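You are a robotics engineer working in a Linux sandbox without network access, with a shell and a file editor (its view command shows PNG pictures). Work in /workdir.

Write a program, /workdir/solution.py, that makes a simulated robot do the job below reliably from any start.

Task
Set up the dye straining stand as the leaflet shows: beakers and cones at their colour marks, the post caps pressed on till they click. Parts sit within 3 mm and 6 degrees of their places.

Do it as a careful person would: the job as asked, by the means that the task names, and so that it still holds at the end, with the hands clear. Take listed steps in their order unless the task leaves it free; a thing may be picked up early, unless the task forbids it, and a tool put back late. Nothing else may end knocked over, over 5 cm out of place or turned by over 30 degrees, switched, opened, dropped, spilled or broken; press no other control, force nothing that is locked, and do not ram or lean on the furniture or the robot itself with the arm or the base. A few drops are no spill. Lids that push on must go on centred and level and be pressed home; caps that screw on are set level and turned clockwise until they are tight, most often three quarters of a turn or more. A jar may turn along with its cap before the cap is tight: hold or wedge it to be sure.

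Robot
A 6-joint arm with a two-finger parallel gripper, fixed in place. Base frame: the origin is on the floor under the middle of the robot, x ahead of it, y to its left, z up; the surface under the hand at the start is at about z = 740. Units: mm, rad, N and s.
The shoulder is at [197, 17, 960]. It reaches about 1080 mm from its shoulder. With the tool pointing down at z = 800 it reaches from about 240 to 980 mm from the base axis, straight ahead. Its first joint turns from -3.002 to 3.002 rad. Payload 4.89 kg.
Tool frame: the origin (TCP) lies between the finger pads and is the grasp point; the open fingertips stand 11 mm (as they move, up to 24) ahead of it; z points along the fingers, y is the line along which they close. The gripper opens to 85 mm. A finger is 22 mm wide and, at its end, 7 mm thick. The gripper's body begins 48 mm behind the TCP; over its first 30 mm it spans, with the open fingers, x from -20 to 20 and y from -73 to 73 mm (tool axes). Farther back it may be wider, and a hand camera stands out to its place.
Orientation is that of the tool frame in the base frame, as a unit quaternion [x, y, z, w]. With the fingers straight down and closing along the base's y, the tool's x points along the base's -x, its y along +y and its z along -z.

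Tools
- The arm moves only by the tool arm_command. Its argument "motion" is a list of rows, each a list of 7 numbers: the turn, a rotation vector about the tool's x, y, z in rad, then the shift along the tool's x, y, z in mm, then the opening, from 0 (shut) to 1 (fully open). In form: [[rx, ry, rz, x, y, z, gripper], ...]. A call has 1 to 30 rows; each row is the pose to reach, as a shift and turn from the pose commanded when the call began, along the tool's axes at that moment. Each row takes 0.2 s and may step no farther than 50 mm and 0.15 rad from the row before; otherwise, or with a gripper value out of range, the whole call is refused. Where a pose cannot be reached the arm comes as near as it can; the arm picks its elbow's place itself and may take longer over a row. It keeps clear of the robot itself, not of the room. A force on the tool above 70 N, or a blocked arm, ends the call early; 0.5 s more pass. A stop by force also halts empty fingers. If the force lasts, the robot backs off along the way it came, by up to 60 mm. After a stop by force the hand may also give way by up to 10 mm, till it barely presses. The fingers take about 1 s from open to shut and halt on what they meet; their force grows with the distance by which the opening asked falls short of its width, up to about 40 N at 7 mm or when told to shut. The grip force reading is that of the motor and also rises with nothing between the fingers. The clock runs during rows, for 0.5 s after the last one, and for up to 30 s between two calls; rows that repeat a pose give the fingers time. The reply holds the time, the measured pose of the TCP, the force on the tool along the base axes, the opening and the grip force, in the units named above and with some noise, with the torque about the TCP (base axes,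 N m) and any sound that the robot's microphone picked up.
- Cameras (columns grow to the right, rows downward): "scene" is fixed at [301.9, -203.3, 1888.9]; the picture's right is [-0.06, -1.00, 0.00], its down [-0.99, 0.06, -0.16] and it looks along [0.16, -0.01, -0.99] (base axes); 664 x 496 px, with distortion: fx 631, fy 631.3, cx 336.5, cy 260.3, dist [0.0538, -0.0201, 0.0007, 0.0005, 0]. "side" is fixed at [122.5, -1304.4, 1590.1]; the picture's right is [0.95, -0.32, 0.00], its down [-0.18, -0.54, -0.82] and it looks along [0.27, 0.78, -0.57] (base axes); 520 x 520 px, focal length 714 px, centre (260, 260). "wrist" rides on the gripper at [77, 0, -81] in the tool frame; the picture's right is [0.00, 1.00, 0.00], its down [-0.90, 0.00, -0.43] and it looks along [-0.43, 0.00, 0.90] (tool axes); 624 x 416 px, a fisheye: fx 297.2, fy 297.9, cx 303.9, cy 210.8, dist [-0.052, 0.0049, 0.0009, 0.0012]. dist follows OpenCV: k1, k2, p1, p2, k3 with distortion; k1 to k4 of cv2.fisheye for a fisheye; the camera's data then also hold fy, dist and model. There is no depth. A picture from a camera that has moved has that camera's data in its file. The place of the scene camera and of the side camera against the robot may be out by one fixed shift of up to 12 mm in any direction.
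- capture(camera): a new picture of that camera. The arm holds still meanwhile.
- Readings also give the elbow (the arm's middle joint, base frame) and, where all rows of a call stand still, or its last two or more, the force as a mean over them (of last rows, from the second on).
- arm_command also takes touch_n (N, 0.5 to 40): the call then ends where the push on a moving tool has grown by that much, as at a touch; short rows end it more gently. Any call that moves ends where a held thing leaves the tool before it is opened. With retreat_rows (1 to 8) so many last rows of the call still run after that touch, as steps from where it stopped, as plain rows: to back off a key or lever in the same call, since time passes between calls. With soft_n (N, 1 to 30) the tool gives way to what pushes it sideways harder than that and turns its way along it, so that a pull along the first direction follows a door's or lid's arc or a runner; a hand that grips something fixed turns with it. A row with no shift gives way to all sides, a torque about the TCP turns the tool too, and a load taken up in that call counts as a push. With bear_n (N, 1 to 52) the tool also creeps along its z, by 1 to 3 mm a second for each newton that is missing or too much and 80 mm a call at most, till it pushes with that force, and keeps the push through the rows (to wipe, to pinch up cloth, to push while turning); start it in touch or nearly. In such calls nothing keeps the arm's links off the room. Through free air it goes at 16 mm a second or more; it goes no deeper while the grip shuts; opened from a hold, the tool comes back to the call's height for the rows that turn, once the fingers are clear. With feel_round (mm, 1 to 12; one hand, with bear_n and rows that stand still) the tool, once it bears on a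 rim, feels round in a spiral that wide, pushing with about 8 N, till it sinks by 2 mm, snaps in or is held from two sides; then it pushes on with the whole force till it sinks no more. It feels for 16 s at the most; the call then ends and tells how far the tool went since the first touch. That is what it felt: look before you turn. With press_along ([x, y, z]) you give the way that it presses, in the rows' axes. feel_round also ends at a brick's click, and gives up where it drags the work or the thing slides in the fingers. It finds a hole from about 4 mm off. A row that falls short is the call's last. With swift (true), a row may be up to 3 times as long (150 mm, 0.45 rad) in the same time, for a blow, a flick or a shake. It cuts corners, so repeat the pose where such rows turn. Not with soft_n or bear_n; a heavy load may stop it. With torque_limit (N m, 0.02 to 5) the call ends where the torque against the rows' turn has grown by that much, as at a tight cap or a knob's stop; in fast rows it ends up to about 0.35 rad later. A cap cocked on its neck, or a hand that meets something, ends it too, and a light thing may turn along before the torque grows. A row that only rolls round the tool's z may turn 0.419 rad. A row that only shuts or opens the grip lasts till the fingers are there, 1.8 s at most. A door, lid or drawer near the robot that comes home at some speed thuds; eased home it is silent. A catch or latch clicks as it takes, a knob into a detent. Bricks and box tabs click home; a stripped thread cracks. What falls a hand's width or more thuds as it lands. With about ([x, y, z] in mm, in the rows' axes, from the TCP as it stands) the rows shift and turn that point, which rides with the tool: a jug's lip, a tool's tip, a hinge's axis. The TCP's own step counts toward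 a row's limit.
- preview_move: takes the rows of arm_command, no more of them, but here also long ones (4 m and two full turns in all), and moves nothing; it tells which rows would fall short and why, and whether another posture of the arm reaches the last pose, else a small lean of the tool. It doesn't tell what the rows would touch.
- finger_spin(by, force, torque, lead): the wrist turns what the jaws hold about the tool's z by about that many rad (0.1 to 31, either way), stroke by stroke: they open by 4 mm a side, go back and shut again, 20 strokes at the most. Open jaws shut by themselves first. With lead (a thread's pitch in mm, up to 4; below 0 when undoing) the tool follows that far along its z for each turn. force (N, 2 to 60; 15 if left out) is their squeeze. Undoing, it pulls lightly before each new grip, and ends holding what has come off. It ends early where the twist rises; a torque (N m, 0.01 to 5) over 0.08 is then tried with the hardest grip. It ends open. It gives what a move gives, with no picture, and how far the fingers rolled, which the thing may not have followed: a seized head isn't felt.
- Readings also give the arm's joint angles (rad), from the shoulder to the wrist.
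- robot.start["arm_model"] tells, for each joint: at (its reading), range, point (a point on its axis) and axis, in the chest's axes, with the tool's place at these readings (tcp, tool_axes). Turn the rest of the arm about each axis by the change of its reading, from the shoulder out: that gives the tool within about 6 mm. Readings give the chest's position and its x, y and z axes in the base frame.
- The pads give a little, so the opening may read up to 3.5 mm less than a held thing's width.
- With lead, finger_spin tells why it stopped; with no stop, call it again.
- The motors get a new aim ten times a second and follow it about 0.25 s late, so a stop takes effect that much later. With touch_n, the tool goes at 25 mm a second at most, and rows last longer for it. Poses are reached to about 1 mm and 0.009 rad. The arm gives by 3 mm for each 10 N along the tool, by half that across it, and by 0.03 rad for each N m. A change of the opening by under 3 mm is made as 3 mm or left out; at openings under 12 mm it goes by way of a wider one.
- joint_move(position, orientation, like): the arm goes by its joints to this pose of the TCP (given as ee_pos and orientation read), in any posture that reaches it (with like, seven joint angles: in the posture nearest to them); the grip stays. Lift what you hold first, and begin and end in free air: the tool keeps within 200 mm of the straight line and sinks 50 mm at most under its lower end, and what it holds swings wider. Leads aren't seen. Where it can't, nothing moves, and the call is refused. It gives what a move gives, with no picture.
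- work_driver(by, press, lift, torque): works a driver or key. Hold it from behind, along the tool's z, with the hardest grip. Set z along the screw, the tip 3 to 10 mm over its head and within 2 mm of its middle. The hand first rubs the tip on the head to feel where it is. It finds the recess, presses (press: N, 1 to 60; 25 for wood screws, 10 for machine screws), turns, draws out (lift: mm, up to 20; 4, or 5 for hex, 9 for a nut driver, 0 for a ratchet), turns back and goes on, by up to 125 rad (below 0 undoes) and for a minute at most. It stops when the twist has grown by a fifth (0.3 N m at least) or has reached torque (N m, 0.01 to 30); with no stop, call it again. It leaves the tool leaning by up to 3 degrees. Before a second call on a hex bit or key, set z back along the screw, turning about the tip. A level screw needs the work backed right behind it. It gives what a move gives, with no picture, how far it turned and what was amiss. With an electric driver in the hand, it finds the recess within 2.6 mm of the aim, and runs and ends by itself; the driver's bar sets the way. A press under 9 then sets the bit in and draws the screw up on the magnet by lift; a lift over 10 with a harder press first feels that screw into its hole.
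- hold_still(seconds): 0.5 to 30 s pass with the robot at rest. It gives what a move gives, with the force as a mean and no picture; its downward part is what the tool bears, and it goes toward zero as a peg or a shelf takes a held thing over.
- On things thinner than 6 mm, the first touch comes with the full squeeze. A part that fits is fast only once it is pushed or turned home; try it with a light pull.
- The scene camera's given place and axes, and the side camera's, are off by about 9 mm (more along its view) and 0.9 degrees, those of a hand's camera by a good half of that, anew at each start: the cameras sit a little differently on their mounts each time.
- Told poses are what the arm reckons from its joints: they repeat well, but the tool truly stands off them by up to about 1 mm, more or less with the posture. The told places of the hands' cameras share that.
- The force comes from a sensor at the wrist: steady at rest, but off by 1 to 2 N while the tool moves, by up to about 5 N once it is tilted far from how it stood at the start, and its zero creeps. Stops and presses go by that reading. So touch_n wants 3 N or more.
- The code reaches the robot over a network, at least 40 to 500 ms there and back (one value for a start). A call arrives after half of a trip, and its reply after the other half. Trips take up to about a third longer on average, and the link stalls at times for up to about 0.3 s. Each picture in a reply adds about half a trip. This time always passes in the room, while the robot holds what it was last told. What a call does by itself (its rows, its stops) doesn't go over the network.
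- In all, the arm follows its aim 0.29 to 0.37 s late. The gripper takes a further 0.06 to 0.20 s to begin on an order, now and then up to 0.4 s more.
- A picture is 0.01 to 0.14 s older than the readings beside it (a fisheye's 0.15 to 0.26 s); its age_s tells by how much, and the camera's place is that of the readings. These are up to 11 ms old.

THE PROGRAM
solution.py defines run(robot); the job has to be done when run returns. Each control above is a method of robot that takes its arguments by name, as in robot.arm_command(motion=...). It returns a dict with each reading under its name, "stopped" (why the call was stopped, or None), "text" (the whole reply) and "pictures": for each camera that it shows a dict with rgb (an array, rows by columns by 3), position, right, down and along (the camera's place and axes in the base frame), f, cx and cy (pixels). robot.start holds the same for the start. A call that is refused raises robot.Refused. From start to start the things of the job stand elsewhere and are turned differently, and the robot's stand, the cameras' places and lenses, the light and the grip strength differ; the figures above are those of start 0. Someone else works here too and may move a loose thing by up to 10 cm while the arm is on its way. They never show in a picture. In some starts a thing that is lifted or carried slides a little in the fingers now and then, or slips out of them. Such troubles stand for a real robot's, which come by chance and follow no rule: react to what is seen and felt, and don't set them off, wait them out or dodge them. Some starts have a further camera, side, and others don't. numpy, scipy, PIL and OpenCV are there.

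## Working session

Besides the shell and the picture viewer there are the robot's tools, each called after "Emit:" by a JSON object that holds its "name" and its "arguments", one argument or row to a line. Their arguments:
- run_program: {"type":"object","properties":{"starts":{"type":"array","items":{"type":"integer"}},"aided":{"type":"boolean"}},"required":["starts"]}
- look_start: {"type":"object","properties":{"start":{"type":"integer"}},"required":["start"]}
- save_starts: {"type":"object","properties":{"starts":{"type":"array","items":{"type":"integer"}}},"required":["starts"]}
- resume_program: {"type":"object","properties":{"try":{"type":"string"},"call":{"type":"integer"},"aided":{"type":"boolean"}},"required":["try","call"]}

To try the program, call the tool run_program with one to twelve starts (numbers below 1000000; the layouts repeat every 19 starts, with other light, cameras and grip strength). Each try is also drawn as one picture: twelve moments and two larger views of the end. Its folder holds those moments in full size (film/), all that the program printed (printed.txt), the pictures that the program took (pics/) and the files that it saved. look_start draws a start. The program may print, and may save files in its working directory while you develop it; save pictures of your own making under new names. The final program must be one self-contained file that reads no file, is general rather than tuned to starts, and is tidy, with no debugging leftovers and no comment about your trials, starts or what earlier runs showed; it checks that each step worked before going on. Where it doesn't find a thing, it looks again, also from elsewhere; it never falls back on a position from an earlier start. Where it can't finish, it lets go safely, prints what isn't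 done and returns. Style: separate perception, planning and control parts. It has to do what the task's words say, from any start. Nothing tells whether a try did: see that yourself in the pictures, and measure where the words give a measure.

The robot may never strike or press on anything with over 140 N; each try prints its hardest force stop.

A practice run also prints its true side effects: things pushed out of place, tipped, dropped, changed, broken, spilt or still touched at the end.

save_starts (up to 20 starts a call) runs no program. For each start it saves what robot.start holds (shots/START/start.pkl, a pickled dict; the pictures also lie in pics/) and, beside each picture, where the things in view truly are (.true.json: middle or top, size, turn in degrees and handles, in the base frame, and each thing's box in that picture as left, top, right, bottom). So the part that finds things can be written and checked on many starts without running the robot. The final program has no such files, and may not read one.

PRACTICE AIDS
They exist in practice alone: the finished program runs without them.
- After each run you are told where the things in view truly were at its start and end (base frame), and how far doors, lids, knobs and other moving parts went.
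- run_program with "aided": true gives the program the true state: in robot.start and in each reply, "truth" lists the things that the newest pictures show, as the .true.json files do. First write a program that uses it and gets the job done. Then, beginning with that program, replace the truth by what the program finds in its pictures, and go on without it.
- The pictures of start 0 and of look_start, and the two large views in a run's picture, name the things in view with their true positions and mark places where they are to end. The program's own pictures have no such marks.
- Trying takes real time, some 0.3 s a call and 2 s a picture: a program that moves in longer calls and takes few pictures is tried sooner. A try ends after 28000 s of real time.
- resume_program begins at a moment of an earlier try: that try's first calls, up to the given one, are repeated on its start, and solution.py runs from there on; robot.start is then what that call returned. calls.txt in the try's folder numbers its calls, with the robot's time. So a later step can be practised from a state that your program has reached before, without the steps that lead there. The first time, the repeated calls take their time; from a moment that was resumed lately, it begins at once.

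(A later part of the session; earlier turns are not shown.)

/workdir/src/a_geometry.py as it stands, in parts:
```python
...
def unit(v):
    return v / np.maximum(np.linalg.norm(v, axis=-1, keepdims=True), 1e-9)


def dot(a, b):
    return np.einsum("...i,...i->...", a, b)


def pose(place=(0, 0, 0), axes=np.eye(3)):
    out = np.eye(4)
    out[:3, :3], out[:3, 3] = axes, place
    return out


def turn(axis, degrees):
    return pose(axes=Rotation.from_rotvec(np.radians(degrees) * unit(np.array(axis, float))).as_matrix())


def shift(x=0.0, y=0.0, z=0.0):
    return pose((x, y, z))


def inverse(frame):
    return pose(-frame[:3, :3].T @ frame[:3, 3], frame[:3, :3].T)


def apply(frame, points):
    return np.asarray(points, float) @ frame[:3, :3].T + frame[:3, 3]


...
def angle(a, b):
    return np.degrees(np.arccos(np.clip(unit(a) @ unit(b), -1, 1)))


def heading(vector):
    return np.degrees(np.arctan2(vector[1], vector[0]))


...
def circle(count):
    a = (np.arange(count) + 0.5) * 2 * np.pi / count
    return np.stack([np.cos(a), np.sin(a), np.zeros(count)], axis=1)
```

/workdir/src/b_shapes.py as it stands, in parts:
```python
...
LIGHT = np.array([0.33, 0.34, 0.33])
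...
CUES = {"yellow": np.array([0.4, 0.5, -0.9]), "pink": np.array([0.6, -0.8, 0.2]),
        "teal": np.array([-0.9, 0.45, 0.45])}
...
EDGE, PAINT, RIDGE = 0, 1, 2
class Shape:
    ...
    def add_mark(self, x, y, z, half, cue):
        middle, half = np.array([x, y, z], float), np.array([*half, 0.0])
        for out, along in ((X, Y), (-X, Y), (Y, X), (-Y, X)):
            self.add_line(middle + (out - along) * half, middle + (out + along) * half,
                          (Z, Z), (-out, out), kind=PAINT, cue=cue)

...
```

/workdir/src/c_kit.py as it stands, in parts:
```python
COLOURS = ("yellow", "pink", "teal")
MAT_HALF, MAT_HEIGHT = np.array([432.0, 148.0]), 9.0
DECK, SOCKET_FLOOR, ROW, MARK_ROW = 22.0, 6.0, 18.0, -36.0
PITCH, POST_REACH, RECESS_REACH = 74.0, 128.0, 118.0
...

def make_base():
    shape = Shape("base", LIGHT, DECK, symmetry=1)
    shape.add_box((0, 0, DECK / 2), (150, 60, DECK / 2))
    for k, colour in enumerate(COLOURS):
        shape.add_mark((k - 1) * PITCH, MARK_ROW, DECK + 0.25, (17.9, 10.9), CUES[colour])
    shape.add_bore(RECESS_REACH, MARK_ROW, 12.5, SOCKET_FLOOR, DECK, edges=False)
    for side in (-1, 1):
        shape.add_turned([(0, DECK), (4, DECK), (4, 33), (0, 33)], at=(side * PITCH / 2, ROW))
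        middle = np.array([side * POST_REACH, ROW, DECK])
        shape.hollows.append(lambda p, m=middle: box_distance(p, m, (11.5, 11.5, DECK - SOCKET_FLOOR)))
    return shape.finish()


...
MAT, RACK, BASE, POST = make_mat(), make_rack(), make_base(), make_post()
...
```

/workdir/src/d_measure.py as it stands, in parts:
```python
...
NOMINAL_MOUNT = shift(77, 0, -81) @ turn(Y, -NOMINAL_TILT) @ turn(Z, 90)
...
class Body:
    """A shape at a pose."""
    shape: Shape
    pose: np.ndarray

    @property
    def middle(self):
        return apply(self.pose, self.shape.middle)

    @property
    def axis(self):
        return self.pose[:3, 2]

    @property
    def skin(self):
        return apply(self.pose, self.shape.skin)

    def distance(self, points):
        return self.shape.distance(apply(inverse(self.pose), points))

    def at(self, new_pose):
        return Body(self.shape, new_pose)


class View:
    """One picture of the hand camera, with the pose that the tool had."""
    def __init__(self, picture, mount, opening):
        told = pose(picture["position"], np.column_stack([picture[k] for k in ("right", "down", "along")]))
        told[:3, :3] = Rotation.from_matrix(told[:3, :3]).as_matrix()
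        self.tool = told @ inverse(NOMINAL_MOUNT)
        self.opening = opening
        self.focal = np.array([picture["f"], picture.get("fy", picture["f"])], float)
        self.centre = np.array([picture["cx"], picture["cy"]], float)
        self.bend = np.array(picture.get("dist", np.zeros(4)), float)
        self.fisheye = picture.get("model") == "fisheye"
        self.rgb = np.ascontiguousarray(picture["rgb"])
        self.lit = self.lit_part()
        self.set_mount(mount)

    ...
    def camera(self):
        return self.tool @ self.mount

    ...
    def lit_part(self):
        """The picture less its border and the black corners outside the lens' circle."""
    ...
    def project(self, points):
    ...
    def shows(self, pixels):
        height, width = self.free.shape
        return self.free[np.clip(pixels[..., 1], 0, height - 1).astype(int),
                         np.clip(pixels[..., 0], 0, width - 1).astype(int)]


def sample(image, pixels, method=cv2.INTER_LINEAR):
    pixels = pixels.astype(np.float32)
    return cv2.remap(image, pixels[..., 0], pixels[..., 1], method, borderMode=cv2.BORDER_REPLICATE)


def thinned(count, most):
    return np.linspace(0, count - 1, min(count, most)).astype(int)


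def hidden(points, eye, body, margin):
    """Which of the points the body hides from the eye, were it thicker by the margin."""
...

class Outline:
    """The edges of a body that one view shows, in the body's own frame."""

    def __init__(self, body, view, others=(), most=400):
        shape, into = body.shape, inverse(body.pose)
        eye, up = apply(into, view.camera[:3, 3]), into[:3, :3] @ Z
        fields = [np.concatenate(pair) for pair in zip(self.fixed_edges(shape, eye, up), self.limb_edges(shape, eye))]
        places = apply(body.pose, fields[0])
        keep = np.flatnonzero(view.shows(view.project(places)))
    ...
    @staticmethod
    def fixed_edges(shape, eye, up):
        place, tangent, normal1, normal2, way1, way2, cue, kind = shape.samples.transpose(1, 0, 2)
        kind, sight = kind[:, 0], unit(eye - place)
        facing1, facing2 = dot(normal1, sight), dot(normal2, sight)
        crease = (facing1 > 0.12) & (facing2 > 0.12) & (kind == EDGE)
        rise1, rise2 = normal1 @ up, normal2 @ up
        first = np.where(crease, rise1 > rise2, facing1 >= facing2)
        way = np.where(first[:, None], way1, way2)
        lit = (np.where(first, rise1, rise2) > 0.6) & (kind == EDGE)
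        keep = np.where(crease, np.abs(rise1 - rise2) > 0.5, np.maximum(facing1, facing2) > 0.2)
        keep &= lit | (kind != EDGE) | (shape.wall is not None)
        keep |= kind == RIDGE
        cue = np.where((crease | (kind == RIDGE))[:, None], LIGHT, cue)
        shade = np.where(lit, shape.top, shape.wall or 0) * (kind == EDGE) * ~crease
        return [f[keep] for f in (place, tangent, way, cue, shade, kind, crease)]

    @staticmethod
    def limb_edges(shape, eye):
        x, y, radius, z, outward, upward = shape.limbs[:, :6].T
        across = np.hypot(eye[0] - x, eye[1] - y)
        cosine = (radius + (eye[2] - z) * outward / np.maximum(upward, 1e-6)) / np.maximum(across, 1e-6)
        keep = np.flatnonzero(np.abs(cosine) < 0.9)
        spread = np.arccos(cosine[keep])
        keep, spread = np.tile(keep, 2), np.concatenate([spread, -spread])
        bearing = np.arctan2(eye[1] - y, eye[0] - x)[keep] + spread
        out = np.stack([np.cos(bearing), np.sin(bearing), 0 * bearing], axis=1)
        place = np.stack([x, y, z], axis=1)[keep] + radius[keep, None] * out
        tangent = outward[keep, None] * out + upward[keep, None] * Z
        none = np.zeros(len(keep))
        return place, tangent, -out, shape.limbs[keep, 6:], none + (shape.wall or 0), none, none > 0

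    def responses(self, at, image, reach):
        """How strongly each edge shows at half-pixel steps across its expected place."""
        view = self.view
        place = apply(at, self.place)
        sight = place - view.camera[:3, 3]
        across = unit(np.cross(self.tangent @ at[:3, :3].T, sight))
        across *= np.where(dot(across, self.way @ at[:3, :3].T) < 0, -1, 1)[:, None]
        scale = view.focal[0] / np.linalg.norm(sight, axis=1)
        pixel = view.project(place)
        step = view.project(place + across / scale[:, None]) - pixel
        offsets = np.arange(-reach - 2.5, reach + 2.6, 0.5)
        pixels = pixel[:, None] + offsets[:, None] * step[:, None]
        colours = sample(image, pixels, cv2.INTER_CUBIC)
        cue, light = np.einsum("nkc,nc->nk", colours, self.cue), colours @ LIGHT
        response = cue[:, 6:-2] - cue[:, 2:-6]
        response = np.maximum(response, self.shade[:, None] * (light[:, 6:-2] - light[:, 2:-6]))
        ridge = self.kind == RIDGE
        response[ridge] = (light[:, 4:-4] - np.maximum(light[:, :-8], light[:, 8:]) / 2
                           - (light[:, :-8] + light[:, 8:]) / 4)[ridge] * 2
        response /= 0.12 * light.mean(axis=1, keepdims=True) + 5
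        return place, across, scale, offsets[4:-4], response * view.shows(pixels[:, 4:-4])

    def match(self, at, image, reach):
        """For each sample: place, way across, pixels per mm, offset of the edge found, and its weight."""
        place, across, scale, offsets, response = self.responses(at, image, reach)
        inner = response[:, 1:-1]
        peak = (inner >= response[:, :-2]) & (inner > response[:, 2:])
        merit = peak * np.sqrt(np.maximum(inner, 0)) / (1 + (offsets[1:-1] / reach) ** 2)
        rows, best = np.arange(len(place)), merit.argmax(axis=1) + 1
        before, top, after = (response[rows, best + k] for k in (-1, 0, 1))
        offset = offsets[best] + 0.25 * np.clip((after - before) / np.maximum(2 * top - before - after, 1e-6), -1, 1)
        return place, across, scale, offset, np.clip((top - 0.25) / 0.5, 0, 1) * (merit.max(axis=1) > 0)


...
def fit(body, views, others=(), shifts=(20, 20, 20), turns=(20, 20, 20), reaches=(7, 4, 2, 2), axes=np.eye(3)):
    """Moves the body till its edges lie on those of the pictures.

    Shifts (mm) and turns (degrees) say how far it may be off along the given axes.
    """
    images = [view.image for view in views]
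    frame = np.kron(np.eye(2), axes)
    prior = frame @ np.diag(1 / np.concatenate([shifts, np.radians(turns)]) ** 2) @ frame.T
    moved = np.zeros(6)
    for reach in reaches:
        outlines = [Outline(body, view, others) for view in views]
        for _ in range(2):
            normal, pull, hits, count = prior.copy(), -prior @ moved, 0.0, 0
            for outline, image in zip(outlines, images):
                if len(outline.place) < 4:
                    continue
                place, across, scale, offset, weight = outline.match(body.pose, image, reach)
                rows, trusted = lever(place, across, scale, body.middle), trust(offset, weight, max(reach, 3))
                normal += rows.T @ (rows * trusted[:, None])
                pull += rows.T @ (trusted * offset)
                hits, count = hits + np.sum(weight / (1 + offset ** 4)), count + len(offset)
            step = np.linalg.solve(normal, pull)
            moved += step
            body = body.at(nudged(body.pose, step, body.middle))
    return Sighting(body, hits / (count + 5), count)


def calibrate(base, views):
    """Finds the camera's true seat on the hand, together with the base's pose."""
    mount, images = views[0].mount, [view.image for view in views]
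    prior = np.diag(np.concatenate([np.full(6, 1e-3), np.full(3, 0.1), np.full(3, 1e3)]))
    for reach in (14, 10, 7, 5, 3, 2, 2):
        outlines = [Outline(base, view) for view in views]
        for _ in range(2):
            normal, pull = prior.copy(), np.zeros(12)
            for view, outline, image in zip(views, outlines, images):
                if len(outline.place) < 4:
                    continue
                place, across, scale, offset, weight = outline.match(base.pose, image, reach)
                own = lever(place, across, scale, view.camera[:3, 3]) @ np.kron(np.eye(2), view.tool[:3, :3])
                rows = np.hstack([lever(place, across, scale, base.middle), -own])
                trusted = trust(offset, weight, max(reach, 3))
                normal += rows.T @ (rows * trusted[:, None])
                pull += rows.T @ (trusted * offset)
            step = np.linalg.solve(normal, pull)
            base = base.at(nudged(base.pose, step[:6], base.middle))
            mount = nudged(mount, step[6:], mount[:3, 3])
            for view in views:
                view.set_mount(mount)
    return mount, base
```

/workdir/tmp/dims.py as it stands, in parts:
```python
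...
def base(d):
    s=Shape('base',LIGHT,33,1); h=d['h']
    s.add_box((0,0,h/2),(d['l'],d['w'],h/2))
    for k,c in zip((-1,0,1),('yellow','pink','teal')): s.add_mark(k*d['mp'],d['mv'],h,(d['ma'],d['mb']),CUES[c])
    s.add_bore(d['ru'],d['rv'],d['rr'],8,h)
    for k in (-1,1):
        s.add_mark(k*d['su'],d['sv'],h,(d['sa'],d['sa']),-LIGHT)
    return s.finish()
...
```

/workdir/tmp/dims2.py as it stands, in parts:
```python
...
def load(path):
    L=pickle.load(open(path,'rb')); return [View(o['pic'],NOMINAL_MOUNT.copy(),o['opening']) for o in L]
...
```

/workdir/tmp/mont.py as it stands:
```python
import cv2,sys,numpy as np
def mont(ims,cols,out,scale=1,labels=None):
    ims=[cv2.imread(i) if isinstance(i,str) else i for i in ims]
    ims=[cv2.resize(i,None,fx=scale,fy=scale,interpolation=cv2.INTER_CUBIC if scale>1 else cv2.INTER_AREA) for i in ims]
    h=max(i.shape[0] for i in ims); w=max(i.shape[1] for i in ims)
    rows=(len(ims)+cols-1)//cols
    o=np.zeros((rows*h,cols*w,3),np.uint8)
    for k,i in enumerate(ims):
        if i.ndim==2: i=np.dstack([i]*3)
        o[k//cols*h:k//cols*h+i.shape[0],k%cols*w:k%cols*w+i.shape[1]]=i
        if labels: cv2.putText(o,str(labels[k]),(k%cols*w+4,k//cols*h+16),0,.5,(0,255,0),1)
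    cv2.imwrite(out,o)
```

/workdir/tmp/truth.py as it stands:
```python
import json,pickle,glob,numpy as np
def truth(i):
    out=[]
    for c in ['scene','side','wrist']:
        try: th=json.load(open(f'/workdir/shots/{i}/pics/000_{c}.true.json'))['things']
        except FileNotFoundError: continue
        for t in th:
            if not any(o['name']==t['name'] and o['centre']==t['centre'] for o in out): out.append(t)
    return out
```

View /workdir/tmp/a.png

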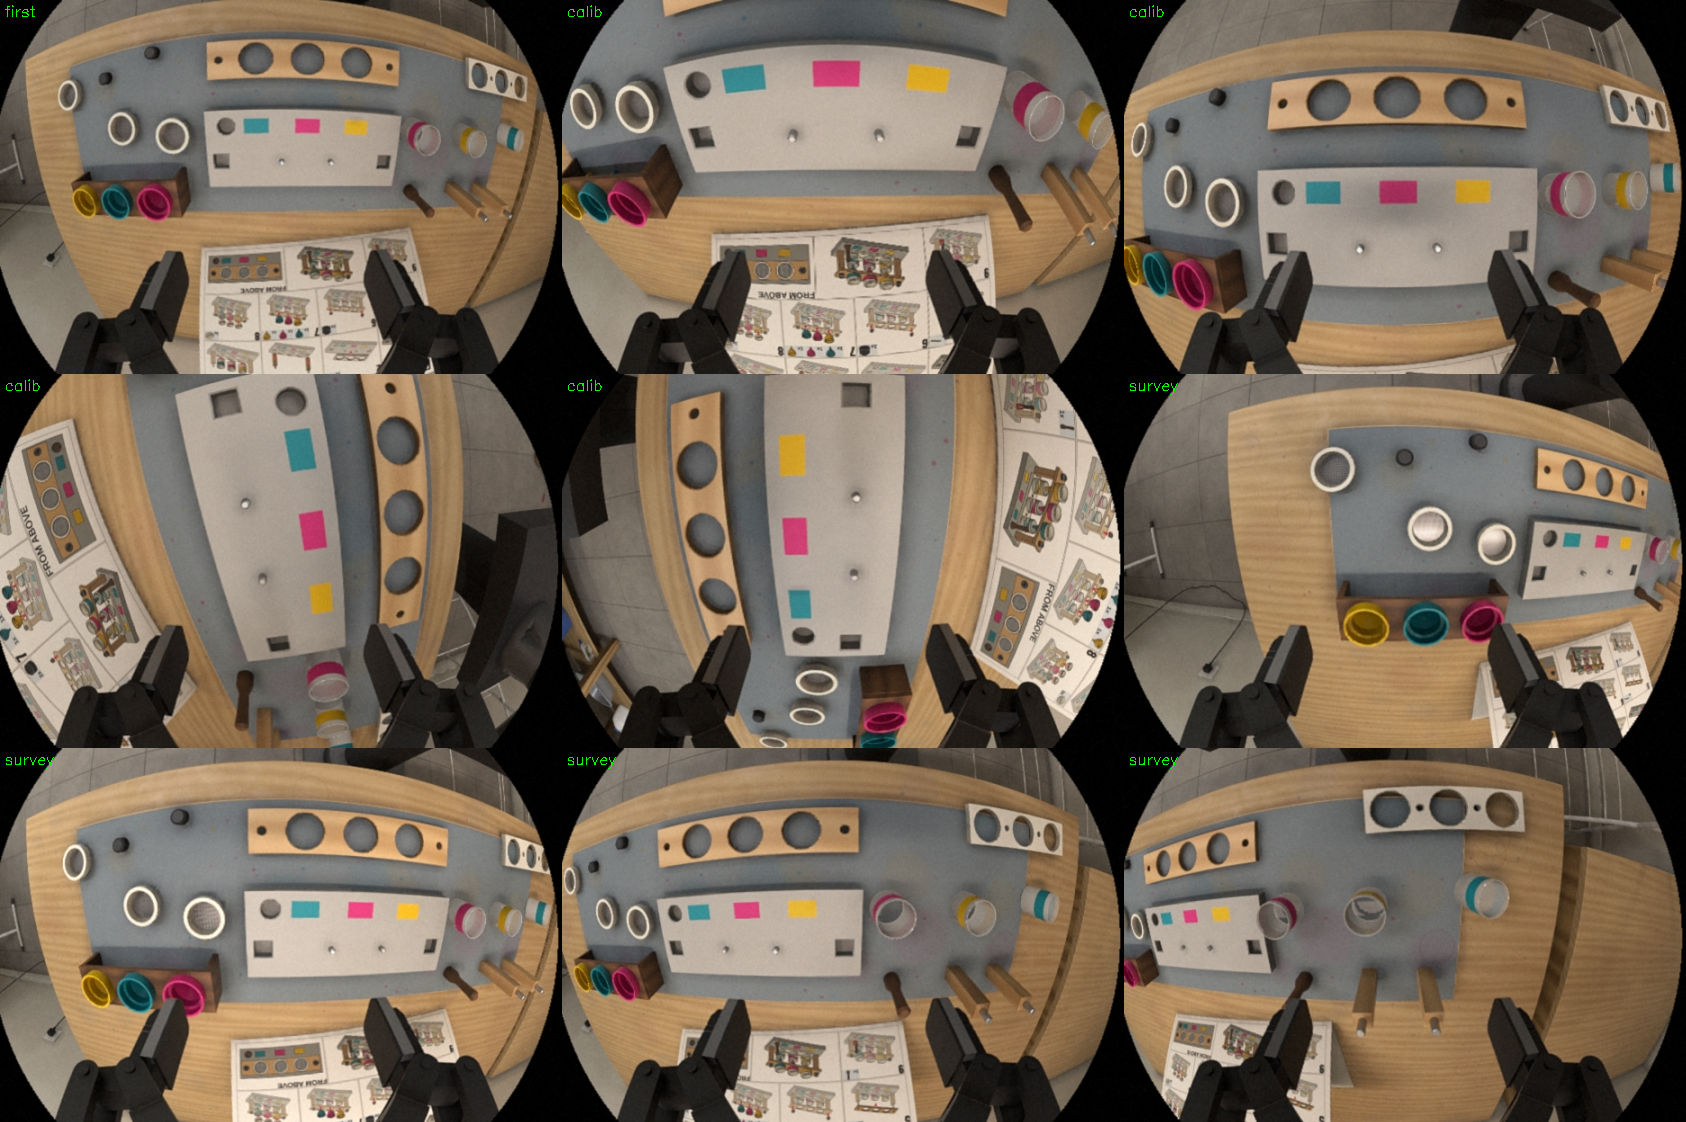

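```bash
cd /workdir && python3 - <<'E'
import re
s=open('src/d_measure.py').read()
a=s.index('class Outline:'); b=s.index('    def responses(self')
new='''def fixed_edges(shape, eye, up):
    place, tangent, normal1, normal2, way1, way2, cue, kind = shape.samples.transpose(1, 0, 2)
    kind, sight = kind[:, 0], unit(eye - place)
    facing1, facing2 = dot(normal1, sight), dot(normal2, sight)
    crease = (facing1 > 0.12) & (facing2 > 0.12) & (kind == EDGE)
    rise1, rise2 = normal1 @ up, normal2 @ up
    first = np.where(crease, rise1 > rise2, facing1 >= facing2)
    way = np.where(first[:, None], way1, way2)
    lit = (np.where(first, rise1, rise2) > 0.6) & (kind == EDGE)
    keep = np.where(crease, np.abs(rise1 - rise2) > 0.5, np.maximum(facing1, facing2) > 0.2)
    keep &= lit | (kind != EDGE) | (shape.wall is not None)
    keep |= kind == RIDGE
    cue = np.where((crease | (kind == RIDGE))[:, None], LIGHT, cue)
    shade = np.where(lit, shape.top, shape.wall or 0) * (kind == EDGE) * ~crease
    return [f[keep] for f in (place, tangent, way, cue, shade, kind, crease)]


def limb_edges(shape, eye):
    x, y, radius, z, outward, upward = shape.limbs[:, :6].T
    across = np.hypot(eye[0] - x, eye[1] - y)
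    cosine = (radius + (eye[2] - z) * outward / np.maximum(upward, 1e-6)) / np.maximum(across, 1e-6)
    keep = np.flatnonzero(np.abs(cosine) < 0.9)
    spread = np.arccos(cosine[keep])
    keep, spread = np.tile(keep, 2), np.concatenate([spread, -spread])
    bearing = np.arctan2(eye[1] - y, eye[0] - x)[keep] + spread
    out = np.stack([np.cos(bearing), np.sin(bearing), 0 * bearing], axis=1)
    place = np.stack([x, y, z], axis=1)[keep] + radius[keep, None] * out
    tangent = outward[keep, None] * out + upward[keep, None] * Z
    none = np.zeros(len(keep))
    return place, tangent, -out, shape.limbs[keep, 6:], none + (shape.wall or 0), none, none > 0


class Outline:
    """The edges of a body that face an eye, in the body's own frame."""

    def __init__(self, body, eye):
        into = inverse(body.pose)
        own_eye, up = apply(into, eye), into[:3, :3] @ Z
        pairs = zip(fixed_edges(body.shape, own_eye, up), limb_edges(body.shape, own_eye))
        self.body, self.eye = body, eye
        self.place, self.tangent, self.way, self.cue, self.shade, self.kind, self.crease = map(np.concatenate, pairs)

    def keep(self, which):
        for name in ("place", "tangent", "way", "cue", "shade", "kind", "crease"):
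            setattr(self, name, getattr(self, name)[which])

    def thin(self, most):
        self.keep(np.linspace(0, len(self.place) - 1, min(len(self.place), most)).astype(int))

    def drop_hidden(self, others=()):
        blockers = [] if self.body.shape.translucent else [(self.body, -0.45)]
        for other, margin in blockers + [(other, 1.2) for other in others]:
            self.keep(~hidden(apply(self.body.pose, self.place), self.eye, other, margin))

    def placed(self, at):
        """The samples' places at a pose, and the ways across them, square to the line of sight."""
        place = apply(at, self.place)
        across = unit(np.cross(self.tangent @ at[:3, :3].T, place - self.eye))
        return place, across * np.where(dot(across, self.way @ at[:3, :3].T) < 0, -1, 1)[:, None]


class Trace(Outline):
    """The part of an outline that one view shows."""

    def __init__(self, body, view, others=(), most=400):
        super().__init__(body, view.camera[:3, 3])
        self.view = view
        self.keep(view.shows(view.project(apply(body.pose, self.place))))
        self.thin(most)
        self.drop_hidden(others)

'''
s=s[:a]+new+s[b:]
s=s.replace('''        place = apply(at, self.place)
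        sight = place - view.camera[:3, 3]
        across = unit(np.cross(self.tangent @ at[:3, :3].T, sight))
        across *= np.where(dot(across, self.way @ at[:3, :3].T) < 0, -1, 1)[:, None]
        scale = view.focal[0] / np.linalg.norm(sight, axis=1)
''','''        place, across = self.placed(at)
        scale = view.focal[0] / np.linalg.norm(place - self.eye, axis=1)
''')
s=s.replace('''def thinned(count, most):
    return np.linspace(0, count - 1, min(count, most)).astype(int)


''','')
s=s.replace('def responses(self, at, image, reach)','def responses(self, at, reach)').replace('def match(self, at, image, reach)','def match(self, at, reach)').replace('self.responses(at, image, reach)','self.responses(at, reach)').replace('sample(image, pixels, cv2.INTER_CUBIC)','sample(view.image, pixels, cv2.INTER_CUBIC)')
s=s.replace('''    @property
    def image(self):
        return cv2.GaussianBlur(self.rgb.astype(np.float32), (0, 0), 0.7)

''','')
s=s.replace('''        self.lit = self.lit_part()
''','''        self.image = cv2.GaussianBlur(self.rgb.astype(np.float32), (0, 0), 0.7)
        self.lit = self.lit_part()
''')
s=s.replace('''    images = [view.image for view in views]
    frame''','''    frame''').replace('outlines = [Outline(body, view, others) for view in views]','traces = [Trace(body, view, others) for view in views]')
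s=s.replace('''            for outline, image in zip(outlines, images):
                if len(outline.place) < 4:
                    continue
                place, across, scale, offset, weight = outline.match(body.pose, image, reach)''','''            for trace in traces:
                if len(trace.place) < 4:
                    continue
                place, across, scale, offset, weight = trace.match(body.pose, reach)''')
s=s.replace('mount, images = views[0].mount, [view.image for view in views]','mount = views[0].mount').replace('outlines = [Outline(base, view) for view in views]','traces = [Trace(base, view) for view in views]')
s=s.replace('''            for view, outline, image in zip(views, outlines, images):
                if len(outline.place) < 4:
                    continue
                place, across, scale, offset, weight = outline.match(base.pose, image, reach)''','''            for view, trace in zip(views, traces):
                if len(trace.place) < 4:
                    continue
                place, across, scale, offset, weight = trace.match(base.pose, reach)''')
open('src/d_measure.py','w').write(s)

s=open('src/c_kit.py').read()
s=s.replace('''def make_base():
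    shape''','''def make_base(mark_cues=(-LIGHT, -LIGHT, -LIGHT)):
    shape''').replace('''    for k, colour in enumerate(COLOURS):
        shape.add_mark((k - 1) * PITCH, MARK_ROW, DECK + 0.25, (17.9, 10.9), CUES[colour])''','''    for k, cue in enumerate(mark_cues):
        shape.add_mark((k - 1) * PITCH, MARK_ROW, DECK + 0.25, (17.9, 10.9), cue)''')
open('src/c_kit.py','w').write(s)
E
cat > src/e_search.py <<'E'


# ======================================================================================
# Perception: searching pictures for a shape
# ======================================================================================

CELL, STRIDE, DIRECTIONS, UNSEEN = 2.0, 3.0, 16, 0.3


class Chart:
    """A view redrawn on a level plane, with maps of its edges by their direction."""

    def __init__(self, view, level, known=()):
        self.eye, self.level = view.camera[:3, 3], level
        self.reach = min(1.5 * (self.eye[2] - level), 560)
        steps = np.arange(-self.reach, self.reach, CELL)
        self.origin, self.size = self.eye[:2] + steps[0], len(steps)
        x, y = np.meshgrid(self.eye[0] + steps, self.eye[1] + steps, indexing="ij")
        pixels = view.project(np.stack([x, y, np.full_like(x, level)], axis=-1))
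        image = sample(view.image, pixels)
        self.light = cv2.blur(image @ LIGHT.astype(np.float32), (5, 5))
        self.slopes = [cv2.Sobel(image, cv2.CV_32F, *order, scale=0.25) for order in ((0, 1), (1, 0))]
        self.shown = view.shows(pixels).astype(np.uint8)
        for body in known:
            cells = np.round(self.cells(body.skin)).astype(np.int32)
            cv2.fillConvexPoly(self.shown, cv2.convexHull(cells[:, ::-1].copy()), 0)
        self.shown = cv2.erode(self.shown, np.ones((3, 3)), borderValue=0)
        self.maps = {}

    def spread(self, points):
        """By how much lengths at the points' heights grow on the plane."""
        return (self.eye[2] - self.level) / np.maximum(self.eye[2] - points[:, 2], 20)

    def cells(self, points):
        return (self.eye[:2] + (points[:, :2] - self.eye[:2]) * self.spread(points)[:, None] - self.origin) / CELL

    def edge_maps(self, cue, contrast):
        key = (*cue, contrast)
        if key not in self.maps:
            x, y = (slope @ np.float32(cue) / (contrast * self.light + 5) for slope in self.slopes)
            maps = []
            for a, b, _ in circle(DIRECTIONS).astype(np.float32):
                strength = np.clip(a * x + b * y - 0.8 * np.abs(a * y - b * x), 0, 1) * self.shown
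                strength = cv2.blur(cv2.dilate(strength, np.ones((2, 2)), anchor=(0, 0)), (2, 2), anchor=(1, 1))
                maps.append(np.where(self.shown, cv2.dilate(strength, cv2.getStructuringElement(cv2.MORPH_CROSS, (3, 3))), UNSEEN))
            self.maps[key] = (255 * np.array(maps)).astype(np.uint8).ravel()
        return self.maps[key]

    def scores(self, body, steps):
        """How well the body's outline shows, for each shift of it by steps along x and y."""
        outline = Outline(body, self.eye)
        outline.keep((outline.kind != RIDGE) & ~outline.crease)
        outline.thin(90)
        outline.drop_hidden()
        outline.thin(64)
        place, across = outline.placed(body.pose)
        cells = self.cells(place)
        along = self.cells(place + outline.tangent @ body.pose[:3, :3].T) - cells
        normal = along[:, ::-1] * (1, -1)
        normal *= np.sign(dot(normal, self.cells(place + across) - cells))[:, None]
        direction = np.floor(np.arctan2(normal[:, 1], normal[:, 0]) / (2 * np.pi) * DIRECTIONS).astype(int)
        moved = cells[:, :, None] + self.spread(place)[:, None, None] * steps / CELL
        moved = np.clip(moved + 0.5, 0, self.size - 1).astype(np.int32)
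        rows = ((direction[:, None] % DIRECTIONS * self.size + moved[:, 0]) * self.size).astype(np.int32)
        total = np.zeros((len(steps), len(steps)))
        looks = np.column_stack([outline.cue, outline.shade])
        for look in np.unique(looks, axis=0):
            same = (looks == look).all(axis=1)
            index = rows[same, :, None] + moved[same, 1, None, :]
            found = self.edge_maps(look[:3], body.shape.contrast).take(index)
            if look[3]:
                found = np.maximum(found, self.edge_maps(look[3] * LIGHT, body.shape.contrast).take(index))
            total += found.sum(axis=0, dtype=np.int32)
        return total / 255 / (len(place) + 3)

    def candidates(self, shape, rests, centre, reach):
        """Poses near the centre where the shape may lie, with their scores."""
        flat = shape.radius > 100
        half = reach if flat else 42.0
        steps = np.arange(-half - STRIDE, half + STRIDE + 0.1, STRIDE)
        count = int(np.ceil(reach / (2 * half) - 0.5))
        found = []
        for tile in centre[:2] + 2 * half * (np.array(list(np.ndindex(2 * count + 1, 2 * count + 1))) - count):
            if not flat and np.linalg.norm(tile - self.eye[:2]) > 0.62 * self.reach:
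                continue
            poses = [shift(*tile, self.level) @ rest for rest in rests]
            scores = np.array([self.scores(Body(shape, at), steps) for at in poses])
            best = scores.max(axis=0)
            peaks = (best == cv2.dilate(best, np.ones((7, 7)))) & (best > UNSEEN + 0.08)
            for i, j in np.argwhere(peaks[1:-1, 1:-1]) + 1:
                found.append((best[i, j], shift(steps[i], steps[j]) @ poses[scores[:, i, j].argmax()]))
        return found


def resting(shape, tilt, headings, spins=(0,)):
    """Poses of the shape over the origin that touch the ground, tilted towards several sides."""
    poses = []
    for way in np.arange(headings) * 360 / headings:
        for spin in spins:
            at = turn(Z, way) @ turn(Y, tilt) @ turn(Z, spin)
            poses.append(shift(*-apply(at, shape.middle)[:2], -apply(at, shape.skin)[:, 2].min()) @ at)
    return poses


def ways_to_rest(shape):
    """Groups of poses in which the shape may be found, the likeliest first."""
    if shape.radius > 100:
        return [resting(shape, 0, 1, np.arange(0, 360 / shape.symmetry, 2.5))]
    if shape.symmetry:
        return [resting(shape, 0, 1, np.arange(0, 90, 15)), resting(shape, 90, 48)]
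    return [resting(shape, 0, 1), resting(shape, 18, 8) + resting(shape, 180, 1), resting(shape, 90, 24)]
E
cat > tmp/lib.py <<'E'
import sys,pickle,time,glob
sys.path.insert(0,'/workdir/tmp')
src=''.join(open(f).read() for f in sorted(glob.glob('/workdir/src/*.py')))
open('/workdir/tmp/sol.py','w').write(src)
from sol import *
import sol
from mont import mont
from truth import truth
np.set_printoptions(precision=2,suppress=True,linewidth=170)
def draw(view,bodies,others=(),zoom=1,crop=None,reach=2):
    im=cv2.resize(view.rgb[:,:,::-1],None,fx=zoom,fy=zoom,interpolation=cv2.INTER_CUBIC)
    for b in bodies:
        t=Trace(b,view,[o for o in others if o is not b])
        if len(t.place)<4: continue
        place,across,scale,off,w=t.match(b.pose,reach)
        for p,o,ww in zip(view.project(place),off,w):
            good=ww/(1+o**4)>.4
            cv2.circle(im,tuple(np.round(((p+.5)*zoom-.5)*8).astype(int)),5,(0,255,0) if good else (0,0,255),-1,cv2.LINE_AA,3)
    if crop is not None:
        c=view.project(crop[0])*zoom; r=int(crop[1]*zoom)
        im=cv2.getRectSubPix(im,(2*r,2*r),tuple(map(float,c)))
    return im
E
cat > tmp/t1.py <<'E'
from lib import *
out={}
for s in (0,1,6,7,8,9,10,12,14,16):
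    L=pickle.load(open(f'/workdir/runs/006_start{s}/log.pkl','rb'))
    V=[View(l['pic'],NOMINAL_MOUNT,l['opening']) for l in L]
    t=time.time()
    ch=Chart(V[0],749)
    c=sorted(ch.candidates(BASE,ways_to_rest(BASE)[0],ch.eye+(60,0,0),270),key=lambda c:-c[0])
    t1=time.time()-t
    f=fit(Body(BASE,c[0][1]),V[:1])
    m,b=calibrate(f.body,V[:5])
    g=fit(b,V[:5],reaches=(2,))
    T=[t for t in truth(s) if t['name']=='stand base'][0]
    print(s,np.array([x[0] for x in c[:4]]),'%.2f %.2f'%(f.support,g.support),b.pose[:3,3]-np.array([*T['centre'][:2],749]),'%.1f %.1f %.2f'%(heading(b.pose[:3,0]),T['yaw'],angle(b.axis,Z)),m[:3,3]-NOMINAL_MOUNT[:3,3],'%.1fs %.1fs'%(t1,time.time()-t))
    out[s]=(m,b.pose)
pickle.dump(out,open('/workdir/tmp/cal6.pkl','wb'))
E
cd tmp && python3 t1.py
```

```text
0 [0.89 0.59 0.58 0.54] 0.92 0.92 [0.23 1.01 0.1 ] -89.7 -90.0 0.20 [ 5.08 -2.58  2.11] 1.2s 1.4s
1 [0.87 0.59 0.56 0.52] 0.93 0.93 [ 0.66  0.21 -1.25] -90.0 -90.0 0.23 [ 1.7   0.09 -6.05] 1.1s 1.4s
6 [0.88 0.59 0.56 0.53] 0.93 0.92 [-0.93 -0.43 -0.32] -89.9 -90.0 0.22 [ 0.84 -2.03 -3.82] 1.1s 1.4s
7 [0.88 0.58 0.56 0.53] 0.98 0.95 [-0.56 -0.89 -0.44] -89.4 -89.0 0.18 [-2.29 -0.25 -4.21] 1.1s 1.4s
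8 [0.89 0.66 0.57 0.56] 0.94 0.93 [ 0.53  0.13 -0.22] 99.6 100.0 0.11 [ 0.14 -0.03  1.8 ] 1.1s 1.3s
9 [0.89 0.6  0.57 0.55] 0.92 0.93 [-0.46  0.74 -0.32] -90.0 -90.0 0.16 [-3.74 -2.29  0.43] 0.8s 1.1s
10 [0.83 0.54 0.53 0.5 ] 0.91 0.91 [-0.09 -0.74 -0.79] -90.2 -90.0 0.10 [-6.68 -0.62 -3.3 ] 0.9s 1.1s
12 [0.8  0.59 0.53 0.52] 0.92 0.92 [ 1.76 -0.35 -0.54] -90.1 -90.0 0.04 [ 4.13  4.08 -6.48] 0.9s 1.1s
14 [0.82 0.56 0.55 0.53] 0.90 0.90 [ 0.27 -1.01 -0.62] -88.5 -89.0 0.04 [-0.22 -0.74 -4.63] 0.9s 1.2s
16 [0.82 0.55 0.52 0.52] 0.91 0.92 [0.88 0.54 0.26] -91.0 -91.0 0.12 [-1.55 -0.59 -0.79] 0.9s 1.2s
```

```bash
cd /workdir/tmp && cat > t2.py <<'E'
from lib import *
C=pickle.load(open('cal6.pkl','rb'))
ims=[]
for s in C:
    L=pickle.load(open(f'/workdir/runs/006_start{s}/log.pkl','rb'))
    m,bp=C[s]
    V=[View(l['pic'],m,l['opening']) for l in L]
    x,y=np.meshgrid(np.arange(150,800,2.),np.arange(bp[1,3]-560,bp[1,3]+560,2.),indexing='ij')
    P=np.stack([x,y,0*x+bp[2,3]],-1)
    best=np.full(x.shape,1e9); im=np.zeros(x.shape+(3,),np.float32)
    for v in V[5:]:
        px=v.project(P); d=np.linalg.norm(P-v.camera[:3,3],axis=-1)+1e4*~v.shows(px)
        k=d<best; best[k]=d[k]; im[k]=sample(v.image,px)[k]
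    w=(im[...,0]-im[...,2])/(im.sum(-1)/3+10)
    mat=(w<-.05)&(w>-.6)&(im[...,0]>.45*im[...,1])
    mat=cv2.morphologyEx(mat.astype(np.uint8),cv2.MORPH_OPEN,np.ones((3,3)))
    n,lab,st,_=cv2.connectedComponentsWithStats(mat)
    k=1+st[1:,4].argmax()
    (cx,cy),(a,b),ang=cv2.minAreaRect(np.argwhere(lab==k).astype(np.float32))
    print(s,np.array([150+2*cx-bp[0,3],2*cy-560,2*a,2*b,ang]))
    ims.append(im[::-1,::-1,::-1].astype(np.uint8).copy())
mont(ims,3,'a.png',1,list(C))
E
python3 t2.py
```

```text
0 [  41.77 -358.    124.     30.     90.  ]
1 [-30.12  -0.91 291.26 850.55   0.15]
6 [  91.84 -272.65   34.92   13.13   24.78]
7 [-107.44 -336.    180.    124.     90.  ]
8 [32.6  76.19 23.34 38.14  9.46]
9 [  93.69 -271.99   34.17   12.06   21.04]
10 [  39.48 -363.19  118.37   27.81   88.26]
12 [  39.67 -345.37  134.43   29.36   87.14]
14 [ 124.54 -317.35   46.03   15.9    32.91]
16 [  34.12 -347.    118.     26.     90.  ]
```

View /workdir/tmp/a.png

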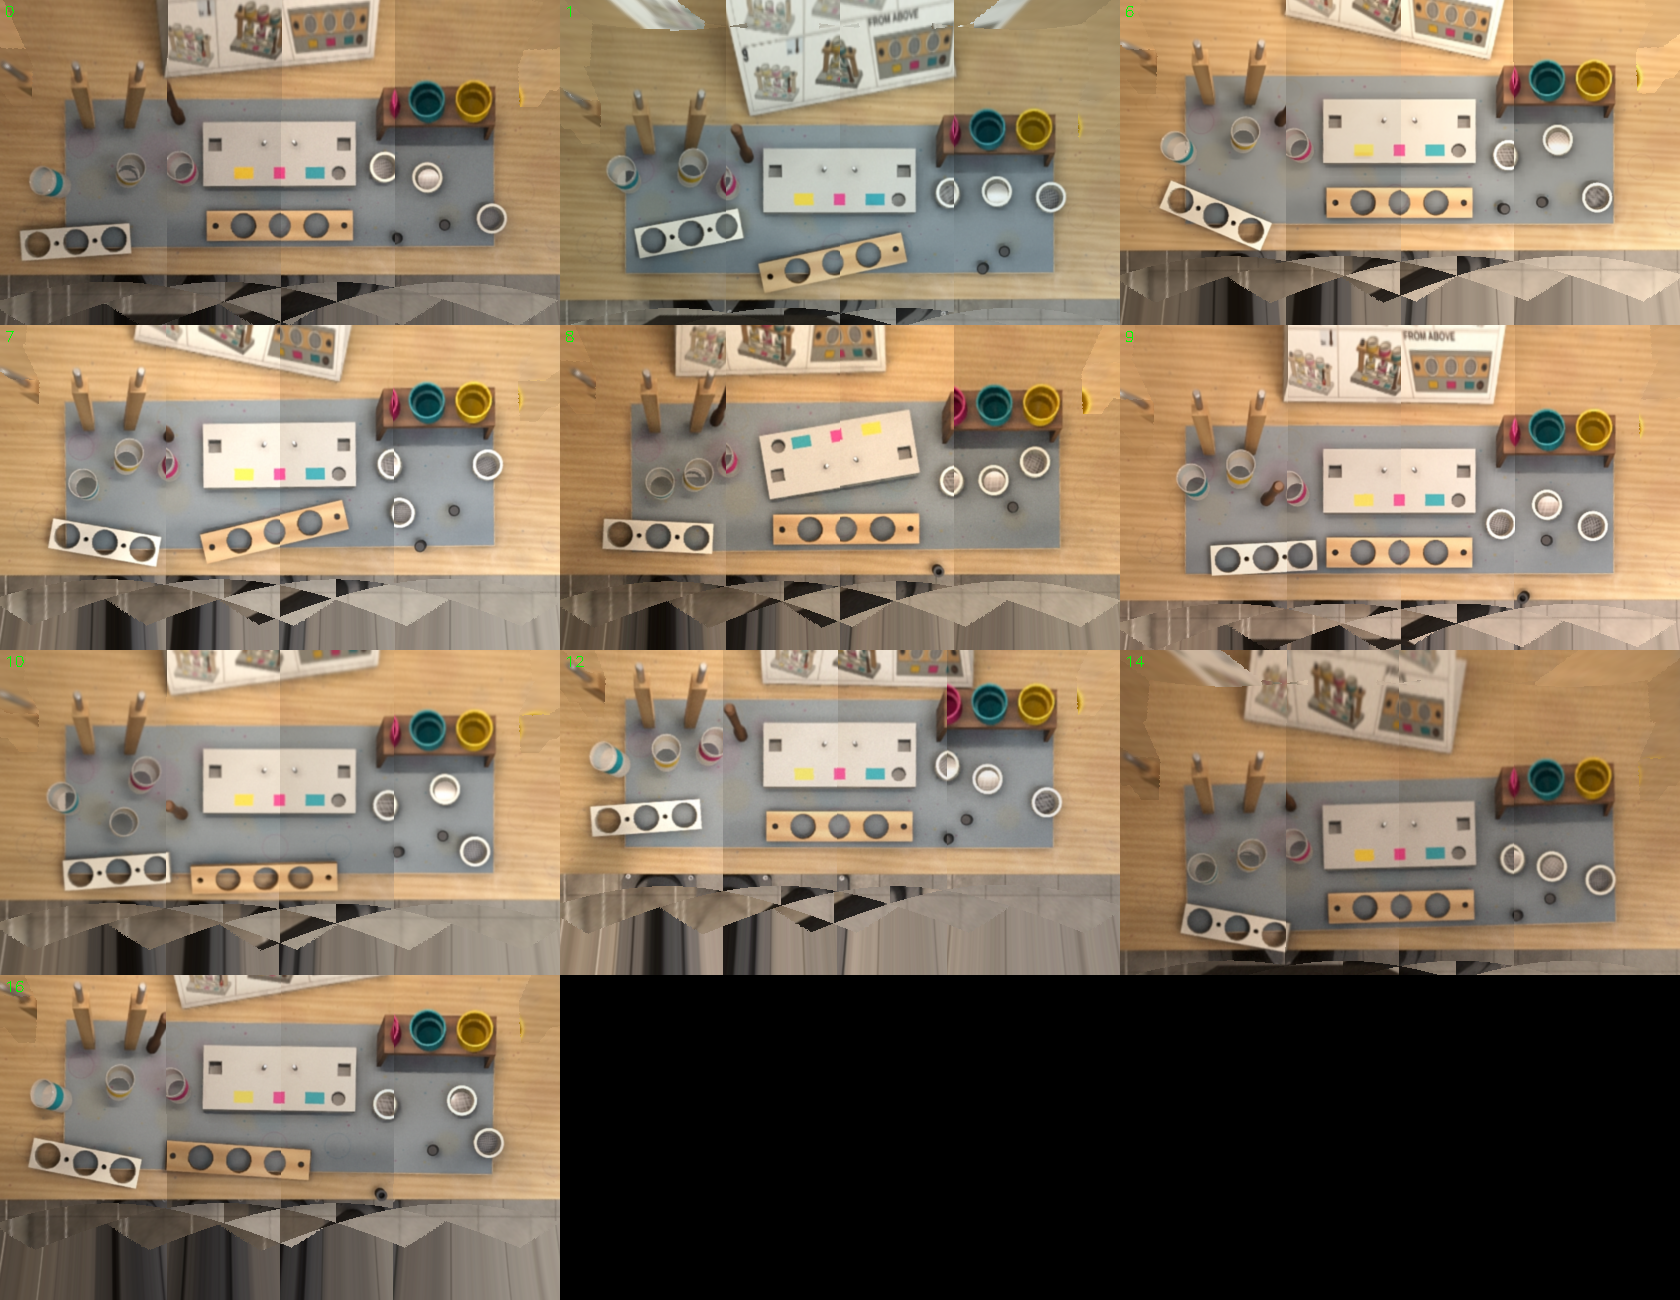

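```bash
cd /workdir/tmp && sed -i 's/np.array(\[432.0, 148.0\])/np.array([427.5, 146.5])/' ../src/c_kit.py && cat > t3.py <<'E'
from lib import *
C=pickle.load(open('cal6.pkl','rb'))
for s in C:
    L=pickle.load(open(f'/workdir/runs/006_start{s}/log.pkl','rb'))
    m,bp=C[s]
    V=[View(l['pic'],m,l['opening']) for l in L]
    t=time.time()
    ch=Chart(V[0],bp[2,3])
    c=sorted(ch.candidates(MAT,[shift(z=-9)@turn(Z,a) for a in np.arange(0,180,1.)],bp[:3,3],120),key=lambda c:-c[0])
    f=fit(Body(MAT,c[0][1]),V[:1]+V[5:],shifts=(20,20,.1),turns=(.05,.05,10))
    off=[]
    for v in V[5:]:
        tr=Trace(f.body,v); place,across,scale,o,w=tr.match(f.body.pose,3)
        off.append(np.column_stack([tr.place,o/scale,w]))
    off=np.concatenate(off); off=off[off[:,4]>.9]
    ends=np.abs(off[:,0])>427; 
    print(s,np.array([x[0] for x in c[:3]]),'%.2f'%f.support,f.body.pose[:3,3]-bp[:3,3],'%.1f'%heading(f.body.pose[:3,0]),np.array([np.median(off[k,3]) for k in (ends&(off[:,0]>0),ends&(off[:,0]<0),~ends&(off[:,1]>0),~ends&(off[:,1]<0))]),'%.1fs'%(time.time()-t))
E
python3 t3.py
```

```text
0 [0.69 0.59 0.58] 0.71 [-30.57  -0.63  -8.43] 90.2 [-0.28 -0.24 -0.35 -1.01] 0.5s
1 [0.63 0.54 0.54] 0.65 [-30.46  -0.61  -8.42] 90.0 [-0.25 -0.16 -0.34 -1.19] 0.4s
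6 [0.61 0.55 0.54] 0.68 [-30.64  -0.59  -8.47] 90.0 [-0.31 -0.12 -0.23 -1.34] 0.5s
7 [0.58 0.51 0.47] 0.64 [-30.45  -0.68  -8.45] 90.5 [-0.2  -0.29 -0.29 -1.14] 0.5s
8 [0.67 0.59 0.59] 0.68 [-36.36 -12.46  -8.49] 90.4 [-0.21 -0.08 -0.29 -1.15] 0.4s
9 [0.71 0.61 0.61] 0.67 [-30.67  -0.54  -8.45] 90.0 [-0.25 -0.13 -0.24 -1.6 ] 0.4s
10 [0.52 0.46 0.45] 0.60 [-30.3   -0.19  -8.6 ] 89.9 [-0.19 -0.48 -0.59 -0.93] 0.3s
12 [0.59 0.54 0.54] 0.70 [-30.83  -0.09  -8.5 ] 89.9 [-0.19 -0.14 -0.17 -1.54] 0.3s
14 [0.6  0.51 0.48] 0.68 [-30.06  -1.11  -8.54] 91.5 [-0.22 -0.   -0.41 -0.84] 0.3s
16 [0.57 0.47 0.47] 0.57 [-30.61   0.37  -8.53] 89.0 [-0.64 -0.39 -0.38 -1.29] 0.4s
```

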